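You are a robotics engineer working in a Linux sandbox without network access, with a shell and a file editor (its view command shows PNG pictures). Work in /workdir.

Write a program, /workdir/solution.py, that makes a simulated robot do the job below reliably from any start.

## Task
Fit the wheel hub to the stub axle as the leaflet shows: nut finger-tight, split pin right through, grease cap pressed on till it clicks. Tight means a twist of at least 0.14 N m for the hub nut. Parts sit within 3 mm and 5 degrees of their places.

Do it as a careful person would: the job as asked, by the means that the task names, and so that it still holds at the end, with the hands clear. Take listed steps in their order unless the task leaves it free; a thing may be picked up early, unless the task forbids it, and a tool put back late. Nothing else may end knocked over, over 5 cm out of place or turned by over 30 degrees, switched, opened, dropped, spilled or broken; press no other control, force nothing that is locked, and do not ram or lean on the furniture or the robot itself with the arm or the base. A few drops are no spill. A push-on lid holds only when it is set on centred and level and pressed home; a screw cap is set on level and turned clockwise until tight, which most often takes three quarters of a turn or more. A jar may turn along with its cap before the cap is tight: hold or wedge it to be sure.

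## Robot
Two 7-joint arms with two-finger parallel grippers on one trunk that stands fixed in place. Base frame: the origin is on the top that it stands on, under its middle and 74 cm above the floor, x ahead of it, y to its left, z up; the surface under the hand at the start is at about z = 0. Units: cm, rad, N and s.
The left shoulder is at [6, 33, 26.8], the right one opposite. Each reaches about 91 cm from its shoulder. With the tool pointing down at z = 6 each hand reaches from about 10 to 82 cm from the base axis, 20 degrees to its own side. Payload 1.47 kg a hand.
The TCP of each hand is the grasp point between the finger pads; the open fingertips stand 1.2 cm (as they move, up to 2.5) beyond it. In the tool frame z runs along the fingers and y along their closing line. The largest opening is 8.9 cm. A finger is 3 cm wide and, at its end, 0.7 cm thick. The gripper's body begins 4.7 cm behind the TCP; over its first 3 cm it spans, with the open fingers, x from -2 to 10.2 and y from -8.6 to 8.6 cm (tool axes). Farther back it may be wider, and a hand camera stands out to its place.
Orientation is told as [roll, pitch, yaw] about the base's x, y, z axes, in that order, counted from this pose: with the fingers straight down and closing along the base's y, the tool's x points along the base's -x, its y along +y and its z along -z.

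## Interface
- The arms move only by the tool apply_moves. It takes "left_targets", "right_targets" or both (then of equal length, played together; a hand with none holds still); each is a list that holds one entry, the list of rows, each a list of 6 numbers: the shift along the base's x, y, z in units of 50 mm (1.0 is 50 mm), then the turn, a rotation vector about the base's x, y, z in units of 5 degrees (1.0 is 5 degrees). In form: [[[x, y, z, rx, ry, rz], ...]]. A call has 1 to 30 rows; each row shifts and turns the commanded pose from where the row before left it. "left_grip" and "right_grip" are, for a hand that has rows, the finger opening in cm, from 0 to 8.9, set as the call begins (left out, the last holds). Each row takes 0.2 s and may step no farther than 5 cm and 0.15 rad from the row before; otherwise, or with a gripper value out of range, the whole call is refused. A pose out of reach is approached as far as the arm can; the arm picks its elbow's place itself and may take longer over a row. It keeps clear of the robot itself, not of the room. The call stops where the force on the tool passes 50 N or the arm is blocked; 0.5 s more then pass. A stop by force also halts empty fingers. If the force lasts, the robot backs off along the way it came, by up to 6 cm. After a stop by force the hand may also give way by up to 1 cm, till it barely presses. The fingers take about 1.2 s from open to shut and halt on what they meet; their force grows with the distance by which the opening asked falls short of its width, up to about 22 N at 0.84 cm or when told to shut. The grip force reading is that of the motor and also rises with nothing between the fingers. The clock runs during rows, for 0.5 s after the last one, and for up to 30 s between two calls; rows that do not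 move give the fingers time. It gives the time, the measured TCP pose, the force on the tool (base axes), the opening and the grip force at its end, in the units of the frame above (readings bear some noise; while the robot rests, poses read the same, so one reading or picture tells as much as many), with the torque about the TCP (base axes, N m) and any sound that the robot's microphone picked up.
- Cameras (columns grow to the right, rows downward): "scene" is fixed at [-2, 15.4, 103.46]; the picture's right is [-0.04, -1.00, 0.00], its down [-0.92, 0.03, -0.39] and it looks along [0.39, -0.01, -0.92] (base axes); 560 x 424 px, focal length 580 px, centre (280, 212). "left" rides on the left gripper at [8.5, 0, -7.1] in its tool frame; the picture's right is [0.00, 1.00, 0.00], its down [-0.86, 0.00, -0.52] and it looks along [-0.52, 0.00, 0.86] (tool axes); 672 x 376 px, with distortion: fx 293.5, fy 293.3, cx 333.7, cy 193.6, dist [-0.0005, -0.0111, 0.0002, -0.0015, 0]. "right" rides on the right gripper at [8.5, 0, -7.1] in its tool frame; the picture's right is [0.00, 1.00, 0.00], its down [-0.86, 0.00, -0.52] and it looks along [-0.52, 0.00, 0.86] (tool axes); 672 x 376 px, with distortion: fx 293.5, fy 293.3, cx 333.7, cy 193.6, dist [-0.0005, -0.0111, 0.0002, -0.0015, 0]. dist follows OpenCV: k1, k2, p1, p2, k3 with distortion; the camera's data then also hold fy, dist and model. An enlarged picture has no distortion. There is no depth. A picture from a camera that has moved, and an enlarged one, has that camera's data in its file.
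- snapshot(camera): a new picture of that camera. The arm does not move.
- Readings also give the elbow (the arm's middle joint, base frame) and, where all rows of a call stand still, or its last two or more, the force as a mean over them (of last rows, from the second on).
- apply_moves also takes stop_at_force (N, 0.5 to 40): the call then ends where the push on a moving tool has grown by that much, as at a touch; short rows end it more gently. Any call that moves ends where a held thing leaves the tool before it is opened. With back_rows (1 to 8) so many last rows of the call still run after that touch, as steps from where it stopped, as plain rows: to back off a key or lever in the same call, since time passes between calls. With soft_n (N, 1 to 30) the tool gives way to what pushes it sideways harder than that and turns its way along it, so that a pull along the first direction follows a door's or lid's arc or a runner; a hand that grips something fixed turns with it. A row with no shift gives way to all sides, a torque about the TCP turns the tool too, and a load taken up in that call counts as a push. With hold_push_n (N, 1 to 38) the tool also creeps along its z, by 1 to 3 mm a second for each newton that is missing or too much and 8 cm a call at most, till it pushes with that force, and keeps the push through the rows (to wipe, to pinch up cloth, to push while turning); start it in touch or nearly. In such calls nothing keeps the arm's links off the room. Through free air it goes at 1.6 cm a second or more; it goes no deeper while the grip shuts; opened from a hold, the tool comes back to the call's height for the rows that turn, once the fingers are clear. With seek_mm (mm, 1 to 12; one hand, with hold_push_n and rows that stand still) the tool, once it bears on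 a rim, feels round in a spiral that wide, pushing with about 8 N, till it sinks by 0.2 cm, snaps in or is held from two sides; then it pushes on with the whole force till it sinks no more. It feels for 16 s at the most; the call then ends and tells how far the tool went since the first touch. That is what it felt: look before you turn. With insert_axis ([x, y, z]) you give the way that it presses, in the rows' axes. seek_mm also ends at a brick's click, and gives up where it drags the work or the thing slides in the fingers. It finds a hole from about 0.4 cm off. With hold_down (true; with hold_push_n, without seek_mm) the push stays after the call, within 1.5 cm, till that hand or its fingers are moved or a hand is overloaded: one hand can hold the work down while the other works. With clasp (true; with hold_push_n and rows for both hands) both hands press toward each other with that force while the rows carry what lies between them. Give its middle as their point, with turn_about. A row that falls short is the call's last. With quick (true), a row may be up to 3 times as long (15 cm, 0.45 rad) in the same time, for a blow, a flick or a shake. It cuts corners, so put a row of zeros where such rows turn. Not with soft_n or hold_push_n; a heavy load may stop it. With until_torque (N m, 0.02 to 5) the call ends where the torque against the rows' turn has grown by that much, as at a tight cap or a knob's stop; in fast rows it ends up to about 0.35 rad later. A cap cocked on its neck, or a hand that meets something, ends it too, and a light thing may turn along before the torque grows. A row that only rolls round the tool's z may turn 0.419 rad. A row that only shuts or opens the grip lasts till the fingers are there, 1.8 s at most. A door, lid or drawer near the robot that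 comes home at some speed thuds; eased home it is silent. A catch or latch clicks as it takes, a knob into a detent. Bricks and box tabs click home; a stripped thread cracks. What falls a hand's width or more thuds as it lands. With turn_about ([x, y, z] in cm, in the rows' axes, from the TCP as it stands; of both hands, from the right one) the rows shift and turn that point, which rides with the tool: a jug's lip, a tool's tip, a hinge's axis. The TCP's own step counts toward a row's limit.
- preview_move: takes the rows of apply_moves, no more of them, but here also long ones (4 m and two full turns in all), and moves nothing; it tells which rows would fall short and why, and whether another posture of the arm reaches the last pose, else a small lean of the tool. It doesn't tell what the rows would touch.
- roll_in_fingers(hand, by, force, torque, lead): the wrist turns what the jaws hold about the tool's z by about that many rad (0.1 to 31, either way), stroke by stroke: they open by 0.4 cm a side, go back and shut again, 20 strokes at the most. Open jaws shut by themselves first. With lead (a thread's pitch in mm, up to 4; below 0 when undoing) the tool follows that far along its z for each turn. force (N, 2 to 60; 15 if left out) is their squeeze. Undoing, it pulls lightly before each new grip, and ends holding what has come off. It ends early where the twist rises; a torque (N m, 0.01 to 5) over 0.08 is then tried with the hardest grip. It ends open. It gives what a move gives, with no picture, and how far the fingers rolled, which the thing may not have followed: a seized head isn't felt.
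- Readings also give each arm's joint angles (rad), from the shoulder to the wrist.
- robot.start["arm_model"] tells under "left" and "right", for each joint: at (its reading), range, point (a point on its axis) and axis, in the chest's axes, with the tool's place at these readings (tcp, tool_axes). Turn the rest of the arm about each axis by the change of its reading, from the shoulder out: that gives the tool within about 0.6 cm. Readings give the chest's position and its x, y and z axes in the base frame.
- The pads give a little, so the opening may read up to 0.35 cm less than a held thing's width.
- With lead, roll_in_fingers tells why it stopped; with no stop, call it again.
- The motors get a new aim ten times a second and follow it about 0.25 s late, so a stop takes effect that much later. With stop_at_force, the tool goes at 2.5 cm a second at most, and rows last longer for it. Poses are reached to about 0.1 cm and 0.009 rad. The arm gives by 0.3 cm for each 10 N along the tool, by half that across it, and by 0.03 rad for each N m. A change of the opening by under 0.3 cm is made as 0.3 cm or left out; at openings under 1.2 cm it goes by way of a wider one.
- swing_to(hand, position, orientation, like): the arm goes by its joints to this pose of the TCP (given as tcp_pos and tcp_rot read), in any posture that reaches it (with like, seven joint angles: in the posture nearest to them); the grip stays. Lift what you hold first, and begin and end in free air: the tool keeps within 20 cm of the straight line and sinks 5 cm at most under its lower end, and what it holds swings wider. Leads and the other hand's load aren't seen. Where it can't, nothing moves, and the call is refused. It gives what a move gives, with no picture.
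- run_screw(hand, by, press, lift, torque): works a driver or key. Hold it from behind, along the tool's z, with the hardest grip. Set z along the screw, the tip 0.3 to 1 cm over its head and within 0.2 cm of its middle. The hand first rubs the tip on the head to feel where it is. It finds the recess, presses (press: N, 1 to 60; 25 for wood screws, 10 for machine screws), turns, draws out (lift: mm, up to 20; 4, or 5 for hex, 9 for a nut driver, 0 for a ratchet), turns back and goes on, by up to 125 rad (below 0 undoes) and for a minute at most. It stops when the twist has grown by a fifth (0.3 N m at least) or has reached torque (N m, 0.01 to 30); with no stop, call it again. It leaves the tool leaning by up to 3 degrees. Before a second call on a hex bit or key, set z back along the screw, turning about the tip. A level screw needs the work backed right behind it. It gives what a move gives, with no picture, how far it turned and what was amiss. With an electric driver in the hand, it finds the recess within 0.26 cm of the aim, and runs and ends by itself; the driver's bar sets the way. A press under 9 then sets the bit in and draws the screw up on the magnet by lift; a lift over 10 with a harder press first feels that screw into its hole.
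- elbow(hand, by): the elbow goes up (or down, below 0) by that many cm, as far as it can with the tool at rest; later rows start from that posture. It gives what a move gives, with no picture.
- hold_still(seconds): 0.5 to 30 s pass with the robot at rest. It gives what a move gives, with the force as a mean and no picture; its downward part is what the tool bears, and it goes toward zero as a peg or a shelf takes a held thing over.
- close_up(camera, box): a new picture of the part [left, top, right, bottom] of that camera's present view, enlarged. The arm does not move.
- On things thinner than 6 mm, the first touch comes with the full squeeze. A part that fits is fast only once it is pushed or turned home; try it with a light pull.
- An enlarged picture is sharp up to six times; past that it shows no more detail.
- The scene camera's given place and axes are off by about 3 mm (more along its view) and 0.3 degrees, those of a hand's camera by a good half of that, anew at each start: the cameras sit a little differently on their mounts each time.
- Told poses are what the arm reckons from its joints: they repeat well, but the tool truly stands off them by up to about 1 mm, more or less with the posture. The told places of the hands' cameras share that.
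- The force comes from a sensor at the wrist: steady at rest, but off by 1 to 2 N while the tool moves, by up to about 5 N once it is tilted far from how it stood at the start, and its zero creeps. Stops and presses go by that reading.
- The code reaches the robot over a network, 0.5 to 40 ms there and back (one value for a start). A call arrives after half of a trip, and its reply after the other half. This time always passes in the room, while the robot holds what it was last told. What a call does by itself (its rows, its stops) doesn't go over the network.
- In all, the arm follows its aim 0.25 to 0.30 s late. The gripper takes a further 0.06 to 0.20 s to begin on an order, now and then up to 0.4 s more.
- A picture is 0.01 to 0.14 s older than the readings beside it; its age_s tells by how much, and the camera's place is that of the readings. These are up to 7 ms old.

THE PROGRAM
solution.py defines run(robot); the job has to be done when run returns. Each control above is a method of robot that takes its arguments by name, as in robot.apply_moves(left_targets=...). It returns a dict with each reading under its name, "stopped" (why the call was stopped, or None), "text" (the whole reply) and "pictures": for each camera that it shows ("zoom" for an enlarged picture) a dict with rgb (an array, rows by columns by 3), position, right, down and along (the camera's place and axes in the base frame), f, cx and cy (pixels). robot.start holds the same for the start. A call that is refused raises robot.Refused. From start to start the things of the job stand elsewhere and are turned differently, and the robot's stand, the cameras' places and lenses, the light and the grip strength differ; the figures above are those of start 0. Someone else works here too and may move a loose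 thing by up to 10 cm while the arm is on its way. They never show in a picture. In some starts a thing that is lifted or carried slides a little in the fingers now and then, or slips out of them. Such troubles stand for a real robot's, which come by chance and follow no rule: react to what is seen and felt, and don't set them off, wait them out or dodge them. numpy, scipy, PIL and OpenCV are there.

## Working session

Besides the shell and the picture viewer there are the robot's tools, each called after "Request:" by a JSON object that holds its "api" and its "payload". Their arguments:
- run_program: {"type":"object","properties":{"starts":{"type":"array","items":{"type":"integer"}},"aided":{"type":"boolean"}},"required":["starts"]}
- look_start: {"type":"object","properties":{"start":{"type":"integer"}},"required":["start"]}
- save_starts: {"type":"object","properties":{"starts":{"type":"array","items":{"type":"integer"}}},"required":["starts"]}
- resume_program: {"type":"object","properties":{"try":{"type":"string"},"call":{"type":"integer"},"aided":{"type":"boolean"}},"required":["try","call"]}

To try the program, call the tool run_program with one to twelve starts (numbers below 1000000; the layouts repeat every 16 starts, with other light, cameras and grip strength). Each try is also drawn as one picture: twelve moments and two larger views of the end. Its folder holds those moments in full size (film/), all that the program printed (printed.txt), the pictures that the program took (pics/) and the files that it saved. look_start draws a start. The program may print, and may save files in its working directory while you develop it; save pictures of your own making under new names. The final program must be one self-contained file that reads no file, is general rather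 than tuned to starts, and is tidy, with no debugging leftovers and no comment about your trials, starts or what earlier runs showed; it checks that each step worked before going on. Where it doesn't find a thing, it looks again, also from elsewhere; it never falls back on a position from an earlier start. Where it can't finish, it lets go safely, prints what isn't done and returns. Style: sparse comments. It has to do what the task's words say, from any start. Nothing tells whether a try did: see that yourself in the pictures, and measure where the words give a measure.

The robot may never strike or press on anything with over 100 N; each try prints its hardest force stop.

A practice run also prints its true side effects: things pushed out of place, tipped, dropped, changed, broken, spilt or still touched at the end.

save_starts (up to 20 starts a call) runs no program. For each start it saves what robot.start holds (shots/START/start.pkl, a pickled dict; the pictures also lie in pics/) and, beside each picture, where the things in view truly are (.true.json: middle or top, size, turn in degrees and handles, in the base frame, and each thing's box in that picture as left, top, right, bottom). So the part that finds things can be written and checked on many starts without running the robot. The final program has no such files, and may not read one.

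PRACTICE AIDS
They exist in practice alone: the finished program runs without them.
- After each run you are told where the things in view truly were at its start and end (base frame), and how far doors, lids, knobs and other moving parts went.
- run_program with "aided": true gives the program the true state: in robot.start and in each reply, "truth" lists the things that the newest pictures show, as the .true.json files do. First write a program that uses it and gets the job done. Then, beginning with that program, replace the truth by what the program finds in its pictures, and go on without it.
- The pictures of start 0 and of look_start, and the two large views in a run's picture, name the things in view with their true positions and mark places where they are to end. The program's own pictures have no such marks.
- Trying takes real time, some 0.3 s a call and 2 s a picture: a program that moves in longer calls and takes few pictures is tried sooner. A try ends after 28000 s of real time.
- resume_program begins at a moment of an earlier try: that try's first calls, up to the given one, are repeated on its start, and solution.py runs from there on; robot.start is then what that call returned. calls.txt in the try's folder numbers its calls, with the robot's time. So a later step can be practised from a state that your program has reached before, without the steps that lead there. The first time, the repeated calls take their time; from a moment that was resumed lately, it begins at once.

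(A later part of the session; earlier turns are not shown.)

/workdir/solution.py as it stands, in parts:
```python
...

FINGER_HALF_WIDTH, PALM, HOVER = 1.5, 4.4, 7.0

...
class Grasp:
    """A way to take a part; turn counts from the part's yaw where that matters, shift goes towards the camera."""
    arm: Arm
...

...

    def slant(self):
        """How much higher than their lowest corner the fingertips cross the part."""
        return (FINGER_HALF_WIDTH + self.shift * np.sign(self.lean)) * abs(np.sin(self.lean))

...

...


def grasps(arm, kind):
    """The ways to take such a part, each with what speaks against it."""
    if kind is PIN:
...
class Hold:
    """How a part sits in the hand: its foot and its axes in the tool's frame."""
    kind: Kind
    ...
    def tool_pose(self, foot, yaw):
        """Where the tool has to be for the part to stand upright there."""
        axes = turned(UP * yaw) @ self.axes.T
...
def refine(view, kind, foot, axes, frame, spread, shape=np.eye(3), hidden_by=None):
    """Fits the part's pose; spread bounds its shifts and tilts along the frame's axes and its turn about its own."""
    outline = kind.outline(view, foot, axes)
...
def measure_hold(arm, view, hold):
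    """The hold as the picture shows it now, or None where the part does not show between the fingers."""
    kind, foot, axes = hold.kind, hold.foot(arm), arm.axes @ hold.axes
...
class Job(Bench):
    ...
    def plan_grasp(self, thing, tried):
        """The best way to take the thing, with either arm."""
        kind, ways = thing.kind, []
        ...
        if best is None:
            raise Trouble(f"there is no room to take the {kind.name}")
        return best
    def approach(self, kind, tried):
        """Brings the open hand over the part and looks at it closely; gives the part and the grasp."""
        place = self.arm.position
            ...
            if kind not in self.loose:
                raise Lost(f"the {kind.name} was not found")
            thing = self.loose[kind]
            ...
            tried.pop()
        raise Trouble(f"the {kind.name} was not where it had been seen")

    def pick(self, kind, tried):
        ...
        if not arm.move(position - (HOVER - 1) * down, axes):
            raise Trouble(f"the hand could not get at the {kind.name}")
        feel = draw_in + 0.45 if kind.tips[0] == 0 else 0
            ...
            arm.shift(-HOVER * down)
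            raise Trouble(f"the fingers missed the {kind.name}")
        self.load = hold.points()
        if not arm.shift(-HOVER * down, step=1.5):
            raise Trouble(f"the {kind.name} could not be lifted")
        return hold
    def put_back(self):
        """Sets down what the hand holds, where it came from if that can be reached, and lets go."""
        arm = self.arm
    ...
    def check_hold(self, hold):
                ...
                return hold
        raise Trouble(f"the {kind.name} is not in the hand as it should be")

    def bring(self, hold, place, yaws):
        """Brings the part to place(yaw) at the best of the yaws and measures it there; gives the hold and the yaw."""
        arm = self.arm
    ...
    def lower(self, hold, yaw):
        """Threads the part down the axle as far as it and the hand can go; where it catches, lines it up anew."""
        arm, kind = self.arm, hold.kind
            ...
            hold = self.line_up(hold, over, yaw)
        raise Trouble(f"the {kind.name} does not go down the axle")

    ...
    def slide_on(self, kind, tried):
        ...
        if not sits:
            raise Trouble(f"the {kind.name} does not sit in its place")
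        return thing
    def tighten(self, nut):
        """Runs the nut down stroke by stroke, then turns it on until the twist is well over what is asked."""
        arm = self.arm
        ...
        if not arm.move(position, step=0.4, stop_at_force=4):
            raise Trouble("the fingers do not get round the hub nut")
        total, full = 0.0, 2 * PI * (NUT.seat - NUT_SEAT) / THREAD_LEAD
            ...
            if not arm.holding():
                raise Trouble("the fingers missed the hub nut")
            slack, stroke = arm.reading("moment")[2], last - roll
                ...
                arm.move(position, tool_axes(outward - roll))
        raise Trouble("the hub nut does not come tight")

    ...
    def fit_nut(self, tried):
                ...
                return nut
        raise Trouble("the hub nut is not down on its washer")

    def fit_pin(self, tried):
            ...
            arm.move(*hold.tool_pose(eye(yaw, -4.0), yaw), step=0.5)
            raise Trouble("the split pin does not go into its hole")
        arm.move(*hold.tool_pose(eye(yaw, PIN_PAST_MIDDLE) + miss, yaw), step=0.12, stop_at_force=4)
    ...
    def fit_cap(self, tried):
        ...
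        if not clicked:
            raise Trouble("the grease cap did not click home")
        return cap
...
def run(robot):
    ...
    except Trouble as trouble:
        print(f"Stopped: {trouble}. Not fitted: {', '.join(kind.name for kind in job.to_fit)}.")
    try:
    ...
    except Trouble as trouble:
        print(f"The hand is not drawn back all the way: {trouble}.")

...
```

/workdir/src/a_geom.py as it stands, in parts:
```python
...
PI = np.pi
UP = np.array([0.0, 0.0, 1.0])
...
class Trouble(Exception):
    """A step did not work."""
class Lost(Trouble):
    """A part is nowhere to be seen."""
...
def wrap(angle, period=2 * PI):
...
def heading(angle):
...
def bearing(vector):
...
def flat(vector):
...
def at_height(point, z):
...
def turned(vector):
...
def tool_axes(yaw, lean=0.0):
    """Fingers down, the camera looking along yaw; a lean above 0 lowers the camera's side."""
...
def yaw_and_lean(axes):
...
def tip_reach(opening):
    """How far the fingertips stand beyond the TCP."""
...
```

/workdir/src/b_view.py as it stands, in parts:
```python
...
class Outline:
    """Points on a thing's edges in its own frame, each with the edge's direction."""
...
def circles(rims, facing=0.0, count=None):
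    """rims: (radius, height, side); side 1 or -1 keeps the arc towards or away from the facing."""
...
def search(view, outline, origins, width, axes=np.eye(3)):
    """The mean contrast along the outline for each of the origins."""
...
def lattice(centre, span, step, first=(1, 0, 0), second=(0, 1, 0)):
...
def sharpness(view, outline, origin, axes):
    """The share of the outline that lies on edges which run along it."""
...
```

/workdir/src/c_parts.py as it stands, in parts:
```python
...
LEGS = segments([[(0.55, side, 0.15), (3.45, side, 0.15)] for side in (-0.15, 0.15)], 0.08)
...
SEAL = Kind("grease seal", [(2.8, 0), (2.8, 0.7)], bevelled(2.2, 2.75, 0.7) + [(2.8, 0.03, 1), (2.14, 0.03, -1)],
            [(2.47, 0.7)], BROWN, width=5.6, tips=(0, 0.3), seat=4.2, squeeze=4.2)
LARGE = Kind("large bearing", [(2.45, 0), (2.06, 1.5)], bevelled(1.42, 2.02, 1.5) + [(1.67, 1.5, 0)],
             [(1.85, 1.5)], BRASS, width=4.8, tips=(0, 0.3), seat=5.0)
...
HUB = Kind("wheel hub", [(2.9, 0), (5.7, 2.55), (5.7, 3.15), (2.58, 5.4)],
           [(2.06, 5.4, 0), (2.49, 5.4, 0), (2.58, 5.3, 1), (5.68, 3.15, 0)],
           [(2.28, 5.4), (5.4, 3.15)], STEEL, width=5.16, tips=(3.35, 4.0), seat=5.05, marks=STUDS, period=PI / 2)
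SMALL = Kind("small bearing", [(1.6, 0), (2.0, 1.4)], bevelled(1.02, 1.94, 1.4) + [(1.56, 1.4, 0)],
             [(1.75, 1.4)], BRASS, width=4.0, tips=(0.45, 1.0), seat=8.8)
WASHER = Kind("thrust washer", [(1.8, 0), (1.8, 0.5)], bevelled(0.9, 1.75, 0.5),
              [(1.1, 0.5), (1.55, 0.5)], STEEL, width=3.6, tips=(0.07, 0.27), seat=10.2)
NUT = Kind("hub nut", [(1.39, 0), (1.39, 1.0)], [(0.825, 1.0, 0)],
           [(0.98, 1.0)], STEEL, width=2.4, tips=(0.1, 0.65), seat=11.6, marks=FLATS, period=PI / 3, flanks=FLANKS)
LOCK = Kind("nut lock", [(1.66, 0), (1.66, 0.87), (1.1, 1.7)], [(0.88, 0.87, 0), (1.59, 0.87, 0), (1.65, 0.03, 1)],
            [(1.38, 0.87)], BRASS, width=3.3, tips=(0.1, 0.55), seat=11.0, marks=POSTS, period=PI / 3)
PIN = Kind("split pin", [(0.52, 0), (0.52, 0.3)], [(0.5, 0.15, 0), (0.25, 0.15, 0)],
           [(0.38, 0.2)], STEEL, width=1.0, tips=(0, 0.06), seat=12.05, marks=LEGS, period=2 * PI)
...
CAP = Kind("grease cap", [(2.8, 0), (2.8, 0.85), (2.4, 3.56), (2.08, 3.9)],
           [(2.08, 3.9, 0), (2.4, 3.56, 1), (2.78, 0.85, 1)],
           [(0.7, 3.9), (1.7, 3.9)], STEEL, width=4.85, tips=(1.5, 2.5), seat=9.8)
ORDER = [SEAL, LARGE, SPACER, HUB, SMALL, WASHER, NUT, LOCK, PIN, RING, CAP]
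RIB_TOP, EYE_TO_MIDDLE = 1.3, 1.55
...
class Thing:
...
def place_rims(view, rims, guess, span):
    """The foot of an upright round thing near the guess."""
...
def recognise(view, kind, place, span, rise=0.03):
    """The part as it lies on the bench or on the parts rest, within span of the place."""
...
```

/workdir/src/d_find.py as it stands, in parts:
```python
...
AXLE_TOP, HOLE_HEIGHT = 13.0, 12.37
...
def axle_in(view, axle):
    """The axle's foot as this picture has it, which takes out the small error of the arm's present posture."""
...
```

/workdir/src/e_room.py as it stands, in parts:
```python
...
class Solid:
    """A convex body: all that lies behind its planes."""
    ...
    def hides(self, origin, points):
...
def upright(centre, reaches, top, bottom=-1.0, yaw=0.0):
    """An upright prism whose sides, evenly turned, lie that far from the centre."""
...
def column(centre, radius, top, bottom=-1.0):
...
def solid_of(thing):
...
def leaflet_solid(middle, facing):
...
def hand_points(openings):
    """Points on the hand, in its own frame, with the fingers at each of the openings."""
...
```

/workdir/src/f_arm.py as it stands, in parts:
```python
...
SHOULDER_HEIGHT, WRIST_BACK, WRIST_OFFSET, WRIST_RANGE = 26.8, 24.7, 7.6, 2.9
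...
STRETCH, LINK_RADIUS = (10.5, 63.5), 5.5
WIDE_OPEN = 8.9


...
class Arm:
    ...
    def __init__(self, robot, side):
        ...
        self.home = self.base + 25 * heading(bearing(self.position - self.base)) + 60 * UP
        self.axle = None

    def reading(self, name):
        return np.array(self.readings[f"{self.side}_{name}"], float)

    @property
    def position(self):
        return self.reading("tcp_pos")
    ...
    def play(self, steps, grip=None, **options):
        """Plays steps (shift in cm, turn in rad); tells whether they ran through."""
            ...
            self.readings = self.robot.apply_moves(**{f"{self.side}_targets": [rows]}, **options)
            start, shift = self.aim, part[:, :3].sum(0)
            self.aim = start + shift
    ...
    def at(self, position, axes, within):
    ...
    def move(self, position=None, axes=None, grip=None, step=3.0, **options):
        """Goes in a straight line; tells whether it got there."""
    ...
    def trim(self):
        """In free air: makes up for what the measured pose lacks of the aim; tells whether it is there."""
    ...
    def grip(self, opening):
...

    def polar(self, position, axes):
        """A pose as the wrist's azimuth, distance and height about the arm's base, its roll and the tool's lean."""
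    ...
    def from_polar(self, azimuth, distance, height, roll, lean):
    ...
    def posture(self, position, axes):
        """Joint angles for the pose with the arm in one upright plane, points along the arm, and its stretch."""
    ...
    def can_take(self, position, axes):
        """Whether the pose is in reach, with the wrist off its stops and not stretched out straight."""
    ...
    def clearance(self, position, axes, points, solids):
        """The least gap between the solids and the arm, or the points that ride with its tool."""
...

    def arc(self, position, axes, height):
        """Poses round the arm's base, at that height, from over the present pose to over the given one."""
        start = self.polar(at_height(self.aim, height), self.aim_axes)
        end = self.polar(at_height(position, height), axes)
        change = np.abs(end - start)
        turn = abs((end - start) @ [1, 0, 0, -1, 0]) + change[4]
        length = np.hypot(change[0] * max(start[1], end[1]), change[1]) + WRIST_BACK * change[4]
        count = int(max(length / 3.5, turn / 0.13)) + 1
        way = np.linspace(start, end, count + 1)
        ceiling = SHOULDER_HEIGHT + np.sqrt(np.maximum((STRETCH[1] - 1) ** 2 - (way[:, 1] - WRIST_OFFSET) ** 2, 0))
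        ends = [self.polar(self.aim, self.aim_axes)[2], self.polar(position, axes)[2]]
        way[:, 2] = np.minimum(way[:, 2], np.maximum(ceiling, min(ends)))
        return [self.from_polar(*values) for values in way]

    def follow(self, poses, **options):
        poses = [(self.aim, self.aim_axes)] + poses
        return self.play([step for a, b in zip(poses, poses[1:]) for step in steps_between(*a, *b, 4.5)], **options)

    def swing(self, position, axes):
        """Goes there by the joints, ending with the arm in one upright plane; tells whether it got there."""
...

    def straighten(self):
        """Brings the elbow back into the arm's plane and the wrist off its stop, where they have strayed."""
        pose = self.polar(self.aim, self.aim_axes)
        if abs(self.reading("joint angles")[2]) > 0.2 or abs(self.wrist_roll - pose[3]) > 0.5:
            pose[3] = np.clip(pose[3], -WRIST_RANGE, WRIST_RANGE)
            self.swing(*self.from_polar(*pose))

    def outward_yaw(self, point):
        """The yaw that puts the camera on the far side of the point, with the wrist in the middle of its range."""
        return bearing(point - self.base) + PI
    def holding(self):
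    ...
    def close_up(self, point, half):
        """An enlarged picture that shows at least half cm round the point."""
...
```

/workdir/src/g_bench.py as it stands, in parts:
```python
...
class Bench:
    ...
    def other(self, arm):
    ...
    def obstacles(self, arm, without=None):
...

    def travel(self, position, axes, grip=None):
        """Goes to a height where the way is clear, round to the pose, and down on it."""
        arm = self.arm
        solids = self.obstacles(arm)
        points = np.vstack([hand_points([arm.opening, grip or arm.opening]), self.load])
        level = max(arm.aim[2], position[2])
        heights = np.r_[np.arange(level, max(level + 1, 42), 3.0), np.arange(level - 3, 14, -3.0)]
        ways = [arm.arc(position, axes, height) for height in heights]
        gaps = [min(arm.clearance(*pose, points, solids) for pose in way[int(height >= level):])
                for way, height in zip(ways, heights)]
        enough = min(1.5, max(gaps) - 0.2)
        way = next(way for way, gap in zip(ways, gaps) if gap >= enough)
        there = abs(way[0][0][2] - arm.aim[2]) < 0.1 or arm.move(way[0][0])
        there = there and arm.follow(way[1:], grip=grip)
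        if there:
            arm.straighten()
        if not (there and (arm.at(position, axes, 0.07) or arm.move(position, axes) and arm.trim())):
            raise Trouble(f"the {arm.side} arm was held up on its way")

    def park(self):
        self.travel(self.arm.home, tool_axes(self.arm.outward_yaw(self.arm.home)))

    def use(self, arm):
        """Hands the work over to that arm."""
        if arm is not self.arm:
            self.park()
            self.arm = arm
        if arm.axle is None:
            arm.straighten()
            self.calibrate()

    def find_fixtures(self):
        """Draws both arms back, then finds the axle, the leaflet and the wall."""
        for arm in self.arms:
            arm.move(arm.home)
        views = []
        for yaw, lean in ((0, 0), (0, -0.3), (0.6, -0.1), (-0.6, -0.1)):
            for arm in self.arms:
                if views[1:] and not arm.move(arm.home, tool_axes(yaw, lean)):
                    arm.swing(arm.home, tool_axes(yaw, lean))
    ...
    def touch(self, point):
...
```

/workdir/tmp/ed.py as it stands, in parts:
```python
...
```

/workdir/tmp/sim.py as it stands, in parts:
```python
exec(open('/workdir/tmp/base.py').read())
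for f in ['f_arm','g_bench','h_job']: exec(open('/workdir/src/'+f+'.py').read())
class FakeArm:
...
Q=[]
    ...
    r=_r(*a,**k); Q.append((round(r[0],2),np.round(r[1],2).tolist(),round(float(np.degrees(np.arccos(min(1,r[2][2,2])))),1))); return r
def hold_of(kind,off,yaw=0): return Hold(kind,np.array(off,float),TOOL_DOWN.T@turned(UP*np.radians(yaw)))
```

```bash
cd /workdir && cp -r src src_bak1 && python3 - <<'E'
exec(open('tmp/ed.py').read())
s=open('src/f_arm.py').read()
a=s.index('    def arc(self'); b=s.index('    def follow(self')
s=s[:a]+'''    def arc(self, position, axes, height):
        """Poses round the arm's base, at that height, from over the present pose to over the given one."""
        (yaw, lean), (end_yaw, end_lean) = yaw_and_lean(self.aim_axes), yaw_and_lean(axes)
        stops = [self.polar(at_height(place, height), tool_axes(*angles)) for place, angles in (
            (self.aim, (yaw, lean)), (self.aim, (yaw, np.clip(lean, -MILD_LEAN, MILD_LEAN))),
            (position, (end_yaw, np.clip(end_lean, -MILD_LEAN, MILD_LEAN))), (position, (end_yaw, end_lean)))]
        way = [stops[0]]
        for start, end in zip(stops, stops[1:]):
            change = np.abs(end - start)
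            turn = abs((end - start) @ [1, 0, 0, -1, 0]) + change[4]
            length = np.hypot(change[0] * max(start[1], end[1]), change[1])
            way += list(np.linspace(start, end, int(np.ceil(max(length / 3.5, turn / 0.13) - 1e-3)) + 1)[1:])
        way = np.array(way + [stops[-1]] * (len(way) == 1))
        ceiling = SHOULDER_HEIGHT + np.sqrt(np.maximum((STRETCH[1] - 1) ** 2 - (way[:, 1] - WRIST_OFFSET) ** 2, 0))
        ends = [self.polar(self.aim, self.aim_axes)[2], self.polar(position, axes)[2]]
        way[:, 2] = np.minimum(way[:, 2], np.maximum(ceiling, min(ends)))
        return [self.from_polar(*values) for values in way]

'''+s[b:]
a=s.index('    def straighten(self'); b=s.index('    def outward_yaw(self')
s=s[:a]+'''    def straighten(self):
        """Brings the elbow back into the arm's plane and the wrist off its stop, where they have strayed."""
        pose = self.polar(self.aim, self.aim_axes)
        strays = np.abs(self.reading("joint angles") - self.posture(self.aim, self.aim_axes)[0])
        if abs(pose[4]) < MILD_LEAN + 0.05 and (strays[2] > 0.2 or strays[6] > 0.5):
            pose[3] = np.clip(pose[3], -WRIST_RANGE, WRIST_RANGE)
            self.swing(*self.from_polar(*pose))

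'''+s[b:]
a=s.index('    @property\n    def wrist_roll'); b=s.index('    def polar(self')
s=s[:a]+s[b:]
open('src/f_arm.py','w').write(s)
sub('f_arm.py','WIDE_OPEN = 8.9\n','WIDE_OPEN, MILD_LEAN = 8.9, 0.4\n')
sub('f_arm.py','''        self.axle = None

    def reading''','''        self.axle, self.clicks = None, 0

    def reading''')
sub('f_arm.py','''            start, shift = self.aim, part''','''            self.clicks += any(sound in self.readings["text"] for sound in ("snap", "click"))
            start, shift = self.aim, part''')
s=open('src/g_bench.py').read()
a=s.index('    def travel(self'); b=s.index('    def park(self')
s=s[:a]+'''    def travel(self, position, axes, grip=None):
        """Goes to a height where the way is clear, round to the pose, and down on it."""
        arm = self.arm
        solids = self.obstacles(arm)
        points = np.vstack([hand_points([arm.opening, grip or arm.opening]), self.load])
        for _ in range(2):
            way = self.plan_way(position, axes, points, solids)
            there = abs(way[0][0][2] - arm.aim[2]) < 0.1 or arm.move(at_height(arm.aim, way[0][0][2]))
            if there and arm.follow(way[1:], grip=grip):
                arm.straighten()
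                if arm.at(position, axes, 0.07) or arm.move(position, axes) and arm.trim():
                    return
            if "left the tool" in (arm.stopped or ""):
                break
            self.get_free()
        raise Trouble(f"the {arm.side} arm was held up on its way")

    def plan_way(self, position, axes, points, solids):
        arm = self.arm
        level, best = max(arm.aim[2], position[2]), (-np.inf, None)
        for height in np.r_[np.arange(level, max(level + 1, 42), 3.0), np.arange(level - 3, 14, -3.0)]:
            way = arm.arc(position, axes, height)
            gap = min(arm.clearance(*pose, points, solids) for pose in way[int(height >= level):])
            if gap > best[0] + 0.2:
                best = gap, way
            if gap > 1.5:
                break
        return best[1]

    def get_free(self):
        """After a hold-up: rises a little, sets the tool more upright and the arm in its plane."""
        arm = self.arm
        yaw, lean = yaw_and_lean(arm.aim_axes)
        arm.move(at_height(arm.aim, max(arm.aim[2], min(arm.aim[2] + 6, 24))), tool_axes(yaw, np.clip(lean, -0.2, 0.2)))
        pose = arm.polar(arm.aim, tool_axes(*np.clip(yaw_and_lean(arm.aim_axes), [-9, -0.2], [9, 0.2])))
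        pose[3] = np.clip(pose[3], -WRIST_RANGE + 0.2, WRIST_RANGE - 0.2)
        arm.swing(*arm.from_polar(*pose))

'''+s[b:]
open('src/g_bench.py','w').write(s)
E
cat > src/h_job.py <<'E'


# ---------------------------------------------------------------- taking and holding

FINGER_HALF_WIDTH, PALM, HOVER = 1.5, 4.4, 7.0


@dataclass
class Grasp:
    """A way to take a part; turn counts from the part's yaw where that matters, shift goes towards the camera."""
    kind: Kind
    arm: Arm
    turn: float
    lean: float = 0.0
    shift: float = 0.0
    by_wall = False

    @property
    def width(self):
        return self.kind.squeeze or self.kind.width

    @property
    def opening(self):
        return self.kind.width + (1.2 if self.kind.radius < 2.6 or self.kind is HUB else 1.5)

    @property
    def on_ground(self):
        return self.kind.tips[0] == 0 and not self.by_wall

    def yaw(self, thing):
        return self.turn + (thing.yaw if self.kind.marks else 0)

    def slant(self):
        """How much higher than their lowest corner the fingertips cross the part."""
        return (FINGER_HALF_WIDTH + self.shift * np.sign(self.lean)) * abs(np.sin(self.lean))

    def pose(self, thing):
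        axes = tool_axes(self.yaw(thing), self.lean)
        crossing = thing.foot + (self.kind.tips[0] + self.slant()) * UP
        return crossing + axes @ [self.shift, 0, -tip_reach(self.width)], axes

    def resembles(self, other):
        return self.arm is other.arm and self.lean == other.lean and abs(wrap(self.turn - other.turn)) < 0.6


class WallGrasp(Grasp):
    """For the large bearing, whose cone slips out of a grip across it: one finger's corner goes into the bore.

    Here shift, 1 or -1, tells on which side the wall is taken."""
    by_wall, width, opening = True, 0.78, 1.9

    def pose(self, thing):
        out, way = self.shift * heading(self.turn + PI / 2), np.sign(self.lean)
        axes = turned(0.14 * np.cross(out, UP)) @ tool_axes(self.turn, self.lean)
        corner = thing.foot + 1.345 * out - 0.26 * way * heading(self.turn) + (self.kind.height - 0.62) * UP
        return corner - axes @ [way * FINGER_HALF_WIDTH, -self.shift * self.width / 2, tip_reach(self.width)], axes


def grasps(arm, kind):
    """The ways to take such a part, each with what speaks against it."""
    if kind is PIN:
        ways = [(turn, lean * way, 1.25 * way) for turn, way in ((0, 1), (PI, -1)) for lean in (0, -0.15, -0.3)]
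    else:
        turns = np.arange(0, 2 * PI, PI / 2 if kind is HUB else PI / 36)
        shifts = (0,) if kind is HUB else (0, 0.4, 0.8, -0.4, -0.8)
        ways = product(turns, (0, 0.1, 0.2, 0.3, 0.4, -0.12), shifts)
    for way in ways:
        grasp = Grasp(kind, arm, *way)
        if kind.tips[0] + grasp.slant() <= kind.tips[1]:
            askew = abs(wrap(grasp.turn, PI / 3)) if kind is NUT else 0.1 * grasp.turn if kind is PIN else 0
            yield 8 * abs(grasp.lean) + (kind is not PIN) * abs(grasp.shift) + 6 * askew + 6 * (kind is LARGE), grasp
    if kind is LARGE:
        for way in product(np.arange(0, 2 * PI, PI / 18), (-0.65, 0.65), (1, -1)):
            yield 2.0 * (way[1] > 0), WallGrasp(kind, arm, *way)


@dataclass
class Hold:
    """How a part sits in the hand: its foot and its axes in the tool's frame."""
    grasp: Grasp
    offset: np.ndarray
    axes: np.ndarray

    @property
    def kind(self):
        return self.grasp.kind

    def foot(self, arm):
        return arm.position + arm.axes @ self.offset

    def tool_pose(self, foot, yaw):
        """Where the tool has to be for the part to stand upright there."""
        axes = turned(UP * yaw) @ self.axes.T
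        return foot - axes @ self.offset, axes

    def points(self):
        if self.kind is PIN:
            return self.offset + LEGS.points[::6] @ self.axes.T
        return self.offset + circles([(radius, z, 0) for radius, z in self.kind.profile], count=16).points @ self.axes.T


def refine(view, kind, foot, axes, frame, spread, shape=np.eye(3), hidden_by=None):
    """Fits the part's pose; spread bounds its shifts and tilts along the frame's axes and its turn about its own."""
    outline = kind.outline(view, foot, axes)
    outline = Outline(outline.points @ shape, outline.tangents @ shape)
    if hidden_by:
        outline = outline.pick(~hidden_by.hides(view.place, foot + outline.points @ axes.T))

    def pose(v):
        return foot + frame @ v[:3], turned(frame[:, :2] @ v[3:5]) @ axes @ turned(UP * v[5])

    fitted = pose(fit(view, outline, pose, np.maximum(spread, 1e-4), (0.08, 0.05, 0.03, 0.02))[0])
    return sharpness(view, outline, *fitted), *fitted


def best(fits):
    return max(fits, key=lambda entry: entry[0])


def measure_hold(arm, view, hold):
    """The hold as the picture shows it now, or None where the part does not show between the fingers."""
    kind, foot, axes = hold.kind, hold.foot(arm), arm.axes @ hold.axes
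    ahead, across, down = arm.axes.T
    squash = arm.opening / kind.width if kind.squeeze else 1
    shape = hold.axes.T @ np.diag([1, squash, 1]) @ hold.axes
    rims = kind.outline(view, foot, axes) if kind is PIN else circles(kind.rims, bearing((view.place - foot) @ axes))
    rims = Outline(rims.points @ shape, rims.tangents @ shape)

    def attempt(along, sink, pitch, tilt):
        pitched, found = turned(across * pitch) @ axes, foot
        for span, step in ((along, 0.1), (0.1, 0.03)):
            feet = lattice(found, (span, min(span, sink)), step, ahead, down)
            found = feet[search(view, rims, feet, 0.6 * step, pitched).argmax()]
        if kind.marks:
            turns = np.linspace(-0.2, 0.2, 21) if kind in (PIN, HUB) else np.arange(-0.5, 0.5, 0.03) * kind.period
            pitched = max((pitched @ turned(UP * turn) for turn in turns),
                          key=lambda turn: search(view, kind.marks, [found], 0.04, turn)[0])
        spread = [along, 0.06, max(sink, 0.02), 0, tilt, 0.1 * bool(kind.marks)]
        return refine(view, kind, found, pitched, arm.axes, spread, shape)

    if hold.grasp.by_wall:
        feet = [place_rims(view, kind.rims, foot - sag * UP, 0.6) for sag in (0, 0.2)]
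        quality, foot, axes = best(refine(view, kind, foot, axes, np.eye(3), [0.2, 0.2, 0.08, 0.04, 0.04, 0]) for foot in feet)
    else:
        as_taken = attempt(1.2 if kind is PIN else 0.2, 0, 0, 0.005)
        slid = best(attempt(1.2, 1.0, pitch, 0.1) for pitch in (0, 0.15, -0.15, 0.35, -0.35))
        quality, foot, axes = slid if slid[0] > as_taken[0] + 0.12 else as_taken
    return Hold(hold.grasp, arm.axes.T @ (foot - arm.position), arm.axes.T @ axes) if quality > 0.3 else None


class Handling(Bench):
    """Taking parts up, carrying them and putting them down."""

    def __init__(self, robot):
        super().__init__(robot)
        self.way_back = None

    def plan_grasp(self, thing, tried):
        """The best way to take the thing, with either arm."""
        kind, ways = thing.kind, []
        for arm in self.arms:
            outward = arm.outward_yaw(thing.foot)
            for cost, grasp in grasps(arm, kind):
                roll = abs(wrap(outward - grasp.yaw(thing)))
                cost += 0.15 * roll + 3 * sum(grasp.resembles(other) for other in tried)
                ways.append((cost + (0 if arm is self.arm else 1.5 if arm.axle is not None else 2.5), grasp))
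        solids = {arm: self.obstacles(arm, thing) for arm in self.arms}
        if self.arm.position[2] < 50:
            solids[self.other(self.arm)][-1] = column(self.arm.home, 11.0, 110, 57)
        least, chosen = np.inf, None
        for cost, grasp in sorted(ways, key=lambda way: way[0]):
            if cost >= least:
                break
            arm, (position, axes) = grasp.arm, grasp.pose(thing)
            hover = position - HOVER * axes[:, 2]
            if not (arm.can_take(position, axes) and arm.can_take(hover, axes)):
                continue
            cost += 6 * max(0, 0.5 - arm.posture(position, axes)[0][5]) * bool(grasp.lean)
            points, crowding = hand_points([grasp.opening, grasp.width]), 0
            for place in (position, (position + hover) / 2, hover, hover + 4 * UP, hover + 8 * UP):
                gap = arm.clearance(place, axes, points, solids[arm])
                crowding = max(crowding, np.interp(gap, [-0.6, 0, 0.3, 0.8, 2], [30, 8, 3, 0.8, 0], left=np.inf))
                if cost + crowding >= least:
                    break
            else:
                least, chosen = cost + crowding, grasp
        if chosen is None:
            raise Trouble(f"there is no room to take the {kind.name}")
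        return chosen

    def approach(self, kind, tried):
        """Brings the open hand over the part and looks at it closely; gives the part and the grasp."""
        place = self.arm.position
        for _ in range(5):
            self.find([kind], place)
            if kind not in self.loose:
                raise Lost(f"the {kind.name} was not found")
            thing = self.loose[kind]
            grasp = self.plan_grasp(thing, tried)
            tried.append(grasp)
            self.use(grasp.arm)
            position, axes = grasp.pose(thing)
            self.travel(position - HOVER * axes[:, 2], axes, grasp.opening)
            view = self.arm.close_up(thing.middle + kind.height * 0.6 * UP, max(thing.radius, 2) + 1.3)
            seen = recognise(view, kind, thing.foot, 1.4, 0.02 if kind is PIN else 0.15)
            if seen.quality > 0.35:
                if kind.marks:
                    seen.yaw = thing.yaw + wrap(seen.yaw - thing.yaw, kind.period)
                self.loose[kind] = seen
                if flat(seen.foot - thing.foot) < 0.6 and abs(seen.yaw - thing.yaw) < 0.2:
                    return seen, grasp
            else:
                place = self.loose.pop(kind).middle
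            tried.pop()
        raise Trouble(f"the {kind.name} was not where it had been seen")

    def pick(self, kind, tried):
        """Takes the part off the bench; low parts are taken with the fingertips felt down to the ground."""
        thing, grasp = self.approach(kind, tried)
        arm = self.arm
        position, axes = grasp.pose(thing)
        down, draw_in = axes[:, 2], tip_reach(grasp.width) - tip_reach(grasp.opening)
        if not arm.move(position - (HOVER - 1) * down, axes):
            raise Trouble(f"the hand could not get at the {kind.name}")
        feel = (draw_in + 0.45) * grasp.on_ground
        through = (arm.move(position - 0.8 * down, step=0.5, stop_at_force=5) and arm.trim()
                   and arm.move(position + feel * down, step=0.12, stop_at_force=2.5))
        short = (position - arm.position) @ down + draw_in * grasp.on_ground
        del self.loose[kind]
        if not through and (not arm.stopped or short > (0.35 if feel else 0.2)):
            arm.shift(-HOVER * down)
            raise Trouble(f"the hand could not get at the {kind.name}")
        if not through:
            arm.shift(-max(draw_in + 0.04, 0) * down * (kind is not PIN))
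            thing.foot[2] += short * abs(down[2]) * grasp.on_ground
        elif feel:
            arm.move(position)
        hold = self.take_hold(thing, grasp)
        self.way_back = arm.aim, arm.aim_axes, grasp.opening
        if not arm.shift(-HOVER * down, step=1.5):
            raise Trouble(f"the {kind.name} could not be lifted")
        return hold

    def take_hold(self, thing, grasp):
        arm, kind = self.arm, thing.kind
        arm.grip(kind.squeeze)
        if not arm.holding() or not -0.8 < arm.opening - grasp.width < 0.5:
            arm.grip(grasp.opening)
            arm.shift(-HOVER * arm.aim_axes[:, 2])
            raise Trouble(f"the fingers missed the {kind.name}")
        offset = arm.axes.T @ (thing.foot - arm.position) * [1, grasp.by_wall, 1]
        hold = Hold(grasp, offset, arm.axes.T @ turned(UP * (thing.yaw if kind.marks else grasp.yaw(thing))))
        self.load = hold.points()
        return hold

    def put_back(self):
        """Sets down what the hand holds, where it came from if that can be reached, and lets go."""
        arm = self.arm
        arm.play([np.zeros(6)] * 6)
        if arm.holding():
            opening = arm.opening + 1.2
            if self.way_back:
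                position, axes, opening = self.way_back
                try:
                    self.travel(position - HOVER * axes[:, 2], axes)
                    arm.move(position, step=0.3, stop_at_force=3)
                except Trouble:
                    arm.move(at_height(arm.aim, 2.5), step=0.5, stop_at_force=3)
            arm.grip(opening)
            arm.shift(-HOVER * arm.aim_axes[:, 2])
        self.way_back, self.load = None, np.zeros((0, 3))

    def check_hold(self, hold):
        arm, kind = self.arm, hold.kind
        if arm.holding():
            centre = hold.foot(arm) + arm.axes @ hold.axes @ [EYE_TO_MIDDLE * (kind is PIN), 0, kind.height * 0.6]
            hold = measure_hold(arm, arm.close_up(centre, max(kind.radius, 2.0) + 0.8), hold)
            if hold:
                return hold
        raise Trouble(f"the {kind.name} is not in the hand as it should be")

    def line_up(self, hold, foot, yaw):
        """Measures the part in the hand and sets it upright there, until no more than a small move is left."""
        for _ in range(3):
            hold = self.check_hold(hold)
            position, axes = hold.tool_pose(foot, yaw)
            close = self.arm.at(position, axes, 0.4)
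            self.arm.move(position, axes, step=0.5)
            if close:
                break
        self.arm.trim()
        return hold

    def awkwardness(self, position, axes):
        """What speaks against that pose of the hand near the axle."""
        arm = self.arm
        gap = arm.clearance(at_height(position, 11), axes, hand_points([6.0]), self.room)
        joints = arm.posture(position, axes)[0]
        return 0.3 * abs(joints[6]) + 4 * max(0, 0.6 - joints[5]) + max(0, 2 - gap) + 50 * (not arm.can_take(position, axes))

    def bring(self, hold, place, yaws):
        """Brings the part to place(yaw) at the best of the yaws and measures it there; gives the hold and the yaw."""
        yaw = min(yaws, key=lambda yaw: yaws[yaw] + self.awkwardness(*hold.tool_pose(place(yaw), yaw)))
        self.travel(*hold.tool_pose(place(yaw), yaw))
        return self.line_up(hold, place(yaw), yaw), yaw

    def let_go(self, hold):
        self.arm.grip(min(hold.grasp.opening, hold.kind.width + 0.9))
        self.way_back, self.load = None, np.zeros((0, 3))
        self.arm.move(at_height(self.arm.aim, LOOK_HEIGHT), step=1.5)
E
cat > src/i_job.py <<'E'


# ---------------------------------------------------------------- the job

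NUT_SEAT, THREAD_LEAD, TIGHT = 10.7, 0.15, 0.27
HUB_TOP = HUB.seat + HUB.height
PIN_PAST_MIDDLE = 0.16


class Job(Handling):
    def __init__(self, robot):
        super().__init__(robot)
        self.nut = None

    def square_yaws(self, kind):
        """The yaws at which the part is in its place and the fingers pass between the hub's studs."""
        return self.hole + np.arange(0, 2 * PI - 0.1, kind.period or PI / 2)

    def lowest(self, grasp, axes):
        """How low the tool can go on the axle before its palm or its fingertips land."""
        ground = AXLE_TOP if grasp.by_wall else HUB_TOP if grasp.kind in (SMALL, WASHER) else 0
        tips = (hand_points([grasp.width]) @ axes[2]).min()
        return self.arm.axle[2] + max(AXLE_TOP - PALM, ground + 0.08 - tips)

    def lower(self, hold, yaw):
        """Threads the part down the axle as far as it and the hand can go; where it catches, lines it up anew."""
        arm, kind = self.arm, hold.kind
        over = arm.axle + (AXLE_TOP + 0.8) * UP
        for attempt in range(7):
            aside = 0.1 * (attempt > 1) * heading(1.26 * attempt)
            position, axes = hold.tool_pose(arm.axle + aside + (kind.seat - 0.3) * UP, yaw)
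            position[2] = max(position[2], self.lowest(hold.grasp, axes))
            arm.move(at_height(position, arm.aim[2]))
            for force in (4, 7):
                arm.move(position, step=0.3, stop_at_force=force)
                if arm.position[2] < position[2] + 0.5:
                    return
            arm.move(at_height(arm.aim, hold.tool_pose(over, yaw)[0][2]), step=0.5, stop_at_force=12)
            hold = self.line_up(hold, over, yaw)
        raise Trouble(f"the {kind.name} does not go down the axle")

    def over_axle(self):
        """Sets the open hand over the axle, unless it looks at it already."""
        arm = self.arm
        position = arm.axle + LOOK_HEIGHT * UP
        if np.linalg.norm(arm.position - position) > 2 or flat(arm.axes[:, 2]) > 0.45 or arm.opening < 3:
            axes = min(map(tool_axes, self.square_yaws(HUB)), key=lambda axes: self.awkwardness(position, axes))
            self.travel(position, axes, 6.0)

    def on_axle(self, kind, seat):
        """The part as it shows on the axle (None if it does not), and whether it sits at that height."""
        self.over_axle()
        arm = self.arm
        view = arm.close_up(arm.axle + (seat + kind.height + AXLE_TOP) / 2 * UP, max(kind.radius + 1, (AXLE_TOP - seat) / 2))
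        axle = arm.axle if kind is CAP else axle_in(view, arm.axle)
        shaft = None if kind is CAP else column(axle, 0.8, AXLE_TOP)

        def attempt(foot, tilt, spread):
            axes = turned(tilt)
            if kind.marks:
                yaws = np.arange(0, kind.period, 0.02)
                axes = max((axes @ turned(UP * yaw) for yaw in yaws),
                           key=lambda turn: search(view, kind.marks, [foot], 0.05, turn)[0])
            return refine(view, kind, foot, axes, np.eye(3), spread + [0.1 * bool(kind.marks)], hidden_by=shaft)

        def raised(tilt):
            feet = axle + np.outer(np.arange(seat + 0.3, AXLE_TOP, 0.05), UP)
            scores = search(view, circles(kind.rims, bearing(view.place - axle)), feet, 0.06, turned(tilt))
            return attempt(feet[scores.argmax()], tilt, [0.08, 0.08, 0.2, 0.1, 0.1])

        seated = attempt(place_rims(view, kind.rims, axle + seat * UP, 0), 0 * UP, [0.1, 0.1, 0.05, 0.005, 0.005])
        hung = best(map(raised, [0 * UP] + [0.25 * heading(angle) for angle in np.arange(6) * PI / 3]))
        quality, foot, axes = seated if seated[0] > hung[0] - 0.1 else hung
        if quality < 0.42:
            return None, False
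        thing = Thing(kind, foot, bearing(axes[:, 0]), quality)
        square = kind not in (HUB, LOCK) or abs(wrap(thing.yaw - self.hole, kind.period)) < 0.08
        return thing, square and flat(foot - axle) < 0.25 and abs(foot[2] - axle[2] - seat) < 0.25 and flat(axes[:, 2]) < 0.08

    def retake(self, thing):
        """Takes hold of a part that hangs on the axle."""
        arm, kind = self.arm, thing.kind
        ways = [Grasp(kind, arm, yaw - self.hole * bool(kind.marks)) for yaw in self.square_yaws(kind)]
        grasp = min(ways, key=lambda grasp: self.awkwardness(*grasp.pose(thing)))
        position, axes = grasp.pose(thing)
        position[2] = max(position[2] - 0.4 * grasp.on_ground, self.lowest(grasp, axes))
        self.travel(at_height(position, LOOK_HEIGHT), axes, grasp.opening)
        arm.move(position, step=0.4, stop_at_force=3)
        return self.take_hold(thing, grasp)

    def slide_on(self, kind, tried):
        """Threads the part on to the axle, from the bench or from where it has caught, and checks that it sits."""
        thing, sits = None, False
        if tried and kind not in self.loose and flat(self.arm.position - self.axle) < 6:
            thing, sits = self.on_axle(kind, kind.seat)
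        if not sits:
            hold = self.retake(thing) if thing else self.pick(kind, tried)
            yaws = np.arange(0, 2 * PI, PI / 12) if hold.grasp.by_wall else self.square_yaws(kind)
            hold, yaw = self.bring(hold, lambda _: self.arm.axle + (AXLE_TOP + 0.8) * UP, dict.fromkeys(yaws, 0))
            self.lower(hold, yaw)
            self.let_go(hold)
            thing, sits = self.on_axle(kind, kind.seat)
        if not sits:
            raise Trouble(f"the {kind.name} does not sit in its place")
        return thing

    def tighten(self, nut):
        """Runs the nut down stroke by stroke, then turns it on until the twist is well over what is asked."""
        arm = self.arm
        position, points = arm.axle + (NUT_SEAT + 0.35 + tip_reach(NUT.width)) * UP, hand_points([3.5])
        outward = arm.outward_yaw(arm.axle)
        rolls = np.linspace(-WRIST_RANGE, WRIST_RANGE, 30)
        clear = [arm.clearance(position, tool_axes(outward - roll), points, self.room) > 0 for roll in rolls]
        runs, _ = ndimage.label(clear)
        first, last = rolls[runs == np.bincount(runs, clear).argmax()][[0, -1]] + [0.1, -0.1]
        roll = first + (outward - nut.yaw - first) % NUT.period
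        self.travel(position + 3 * UP, tool_axes(outward - roll), 3.5)
        if not arm.move(position, step=0.4, stop_at_force=4):
            raise Trouble("the fingers do not get round the hub nut")
        total, full = 0.0, 2 * PI * (NUT.seat - NUT_SEAT) / THREAD_LEAD
        while total < 1.6 * full:
            arm.grip(0)
            if not arm.holding():
                raise Trouble("the fingers missed the hub nut")
            slack, stroke = arm.reading("moment")[2], last - roll
            free = arm.roll(-stroke, 0.4 if total + stroke < 0.85 * full else 0.15,
                            -THREAD_LEAD * stroke / (2 * PI), until_torque=0.12)
            tight = not free and self.nip_up(slack)
            now = roll + stroke + wrap(outward - yaw_and_lean(arm.axes)[0] - roll - stroke)
            total += max(now - roll, 0.5)
            arm.grip(3.5)
            if tight:
                arm.move(at_height(arm.aim, LOOK_HEIGHT), step=1.5)
                return
            roll = first + (now - first) % NUT.period
            arm.roll(now - roll, rise=position[2] - arm.aim[2])
            if not arm.at(position, tool_axes(outward - roll), 0.1):
                arm.move(position, tool_axes(outward - roll))
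        raise Trouble("the hub nut does not come tight")

    def nip_up(self, slack):
        arm = self.arm
        for _ in range(12):
            arm.play([[0, 0, 0, 0, 0, -0.05]] + [np.zeros(6)] * 2)
            twist = arm.reading("moment")[2] - slack
            if twist > TIGHT or twist < 0.06:
                break
        return twist > 0.18

    def fit_nut(self, tried):
        self.nut = self.nut or self.slide_on(NUT, tried)
        self.tighten(self.nut)
        self.nut, sits = self.on_axle(NUT, NUT_SEAT)
        if not sits:
            raise Trouble("the hub nut is not down on its washer")
        return self.nut

    def fit_pin(self, tried):
        hold = self.pick(PIN, tried)
        arm, axle = self.arm, self.arm.axle

        def eye(yaw, past, height=HOLE_HEIGHT):
            return axle + (past - EYE_TO_MIDDLE) * heading(yaw) + (height - PIN.height / 2) * UP

        hold, yaw = self.bring(hold, lambda yaw: eye(yaw, -4.0, HOLE_HEIGHT + 1.2), {self.hole: 0, self.hole + PI: 5})
        aside = heading(yaw + PI / 2)
        axle = axle_in(arm.close_up(axle + AXLE_TOP * UP, 2), axle)
        for up, left in ((0, 0), (0.15, 0), (-0.15, 0), (0, 0.13), (0, -0.13), (0.3, 0), (-0.28, 0)):
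            miss = up * UP + left * aside
            arm.move(*hold.tool_pose(eye(yaw, -3.5) + miss, yaw), step=0.5)
            if arm.move(*hold.tool_pose(eye(yaw, -1.0) + miss, yaw), step=0.15, stop_at_force=4):
                break
        else:
            arm.move(*hold.tool_pose(eye(yaw, -4.0), yaw), step=0.5)
            raise Trouble("the split pin does not go into its hole")
        arm.move(*hold.tool_pose(eye(yaw, PIN_PAST_MIDDLE) + miss, yaw), step=0.12, stop_at_force=4)
        arm.shift(-0.13 * UP)
        self.let_go(hold)
        arm.close_up(axle + HOLE_HEIGHT * UP, 3)
        return Thing(PIN, eye(yaw, PIN_PAST_MIDDLE), yaw)

    def fit_cap(self, tried):
        clicks = sum(arm.clicks for arm in self.arms)
        cap = self.slide_on(CAP, tried)
        arm = self.arm
        self.touch(arm.axle + (CAP.seat + CAP.height) * UP)
        for force in (12, 22, 32, 38):
            arm.play([np.zeros(6)] * 10, hold_push_n=force)
            clicked = sum(arm.clicks for arm in self.arms) > clicks
            if clicked:
                break
        arm.shift(5 * UP, step=1.5)
        if not clicked:
            raise Trouble("the grease cap did not click home")
        return cap

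    def fit(self, kind):
        special = {NUT: self.fit_nut, PIN: self.fit_pin, CAP: self.fit_cap}
        tried = []
        for attempts_left in reversed(range(8)):
            try:
                thing = special[kind](tried) if kind in special else self.slide_on(kind, tried)
                break
            except Trouble as trouble:
                self.put_back()
                if not attempts_left or isinstance(trouble, Lost):
                    raise
        self.stack.append(solid_of(thing))
        self.fitted.append(thing)
        self.to_fit.remove(kind)


def run(robot):
    job = Job(robot)
    try:
        job.find_fixtures()
        job.find(ORDER)
        for kind in ORDER:
            job.fit(kind)
    except Trouble as trouble:
        print(f"Stopped: {trouble}. Not fitted: {', '.join(kind.name for kind in job.to_fit)}.")
    try:
        job.park()
    except Trouble as trouble:
        print(f"The hand is not drawn back all the way: {trouble}.")
E
sed -i 's/^FINGER_HALF_WIDTH, PALM, HOVER = 1.5, 4.4, 7.0/FINGER_HALF_WIDTH, PALM, HOVER, LOOK_HEIGHT = 1.5, 4.4, 7.0, 19.0/' src/h_job.py
sed -i 's/seat=4.2, squeeze=4.2/seat=4.2, squeeze=4.0/' src/c_parts.py
sed -i "s/\['f_arm','g_bench','h_job'\]/['f_arm','g_bench','h_job','i_job']/; s/return Hold(kind,np/return Hold(Grasp(kind,None,0),np/" tmp/sim.py
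python3 - <<'E'
import pickle,glob
f=sorted(glob.glob('/workdir/runs/02[34]_*/survey.pkl')); print([x.split('/')[-2] for x in f]); S=pickle.load(open(f[0],'rb')); print(list(S.keys()))
E
grep -H -m1 calibrate runs/029*/log.txt | sed 's/calibrate -> None//' | cut -c6-90
```

```text
['023_start16', '023_start19', '024_start17', '024_start18', '024_start20', '024_start21', '024_start22', '024_start25', '024_start26', '024_start29', '024_start30', '024_start31']
['views', 'bench', 'axle', 'hole', 'leaflet', 'side']
029_start32/log.txt:  47.2  left [33.93 12.71  0.  ] 45.0 [-0.18  0.16  0.11  0.08 -0
029_start33/log.txt:  45.6  right [ 33.34 -19.05   0.11] 134.9 [-0.    0.07  0.36 -0.
029_start34/log.txt:  47.0  right [ 34.98 -27.02  -0.04] 89.9 [-0.11  0.01  0.18  0.0
029_start35/log.txt:  45.9  left [24.99 23.02 -0.03] 90.0 [ 0.1   0.02  0.25 -0.03  0
029_start36/log.txt:  47.8  right [ 36.78 -15.55  -0.02] 135.2 [ 0.14 -0.1  -0.08  0.
029_start37/log.txt:  44.6  left [33.98 19.79  0.  ] 44.8 [-0.28 -0.02  0.18  0.12  0
029_start38/log.txt:  46.2  right [ 36.67 -15.56  -0.01] 135.2 [ 0.08  0.06  0.11 -0.
029_start39/log.txt:  47.7  right [ 36.75 -15.56  -0.01] 135.0 [-0.1   0.04  0.08  0.
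029_start40/log.txt:  46.6  right [ 36.75 -15.55   0.  ] 134.9 [-0.1  -0.14  0.09 -0.
029_start41/log.txt:  46.5  right [ 34.95 -27.04  -0.05] 90.1 [-0.2  -0.15  0.28 -0.0
029_start42/log.txt:  47.4  right [ 29.71 -15.56  -0.01] 134.9 [-0.14  0.08 -0.36  0.
029_start43/log.txt:  48.0  right [ 36.75 -15.6   -0.03] 135.1 [-0.13  0.23  0.16 -0.
```

```bash
cd /workdir && cat > tmp/plan.py <<'E'
exec(open('/workdir/tmp/sim.py').read())
class R: start=pickle.load(open('/workdir/shots/0/start.pkl','rb'))
AX={0:(33.93,12.71,45),1:(33.34,-19.05,135),2:(34.98,-27.02,90),3:(25,23,90),5:(33.98,19.79,45),9:(35,-27,90),10:(29.71,-15.56,135),12:(35,-27,90)}
for k in(4,6,7,8,11): AX[k]=(36.75,-15.55,135)
for s in (29,30,31):
    S=pickle.load(open(f'/workdir/runs/024_start{s}/survey.pkl','rb')); AX[s-16]=(*S['axle'][:2],np.degrees(S['hole']))
def job_of(L):
    T=ALL[L]; j=Job(R); j.axle=np.array([*AX[L][:2],0.]); j.hole=np.radians(AX[L][2])
    m=at_height(T['leaflet']['centre'],0); f=np.radians(T['leaflet']['yaw']-90); out=heading(j.hole+PI/2)
    j.room+=[leaflet_solid(m,f),Solid(out[None],np.array([m@out-12]))]
    j.stack=[upright(j.axle,[6.0]*4,1.2,yaw=j.hole),upright(j.axle,[4.6,5.0]*2,4.3,yaw=j.hole),column(j.axle,1.4,9.0),column(j.axle,0.9,AXLE_TOP)]
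    r=T['ribbed parts rest']; j.rest=[upright(at_height(r['centre'],0),[4.8,2.2]*2,RIB_TOP,yaw=np.radians(r['yaw']))]
    for k in ORDER:
        t=T[NAMES[k]]; y=np.radians(t['yaw']); j.loose[k]=Thing(k,at_height(t['centre'],t['foot_top_z'][0])-(k is PIN)*EYE_TO_MIDDLE*heading(y),y)
    for a in j.arms: a.readings=dict(a.readings); a.readings[a.side+'_tcp_pos']=a.home
    j.arm=min(j.arms,key=lambda a:flat(j.axle+10*out-a.base)); j.arm.axle=j.axle; j.arm.readings[j.arm.side+'_tcp_pos']=j.axle+19*UP
    return j
if __name__=='__main__':
  for L in range(16):
    j=job_of(L); o=f'L{L} {j.arm.side[0]} {np.round(AX[L])}'
    for k in ORDER:
        th=j.loose[k]; t0=time.time()
        try:
            g=j.plan_grasp(th,[]); p,ax=g.pose(th); gap=g.arm.clearance(p,ax,hand_points([g.opening,g.width]),j.obstacles(g.arm,th)[:-1]); q=g.arm.posture(p,ax)[0]
            if k in(LARGE,PIN) or g.lean or g.arm is not j.arm or gap<0.5 or time.time()-t0>1.5: o+=f' | {SHORT[k]} {g.arm.side[0]}{"W" if g.by_wall else ""} l{g.lean} gap{gap:.1f} q6 {q[5]:.1f}'+(f' {time.time()-t0:.0f}s' if time.time()-t0>1.5 else '')
            if g.by_wall:
                h=Hold(g,ax.T@(th.foot-p),ax.T@turned(UP*g.yaw(th))); keep=j.arm; j.arm=g.arm
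                o+=f' awk{min(j.awkwardness(*h.tool_pose(j.axle+13.8*UP,y)) for y in np.arange(0,6.2,PI/12)):.1f}'; j.arm=keep
        except Trouble as e: o+=f' | {SHORT[k]} NONE'
        del j.loose[k]; j.stack.append(solid_of(Thing(k,j.axle+k.seat*UP)))
    print(o)
E
python3 tmp/plan.py
```

```text
L0 l [34. 13. 45.] | large lW l-0.65 gap2.0 q6 0.5 awk0.5 | pin l l0.15 gap1.6 q6 0.8 | ring l l0.1 gap2.0 q6 0.6Traceback (most recent call last):
  File "/workdir/tmp/plan.py", line 20, in <module>
    j=job_of(L); o=f'L{L} {j.arm.side[0]} {np.round(AX[L])}'
  File "/workdir/tmp/plan.py", line 12, in job_of
    r=T['ribbed parts rest']; j.rest=[upright(at_height(r['centre'],0),[4.8,2.2]*2,RIB_TOP,yaw=np.radians(r['yaw']))]
      ~^^^^^^^^^^^^^^^^^^^^^
KeyError: 'ribbed parts rest'
```

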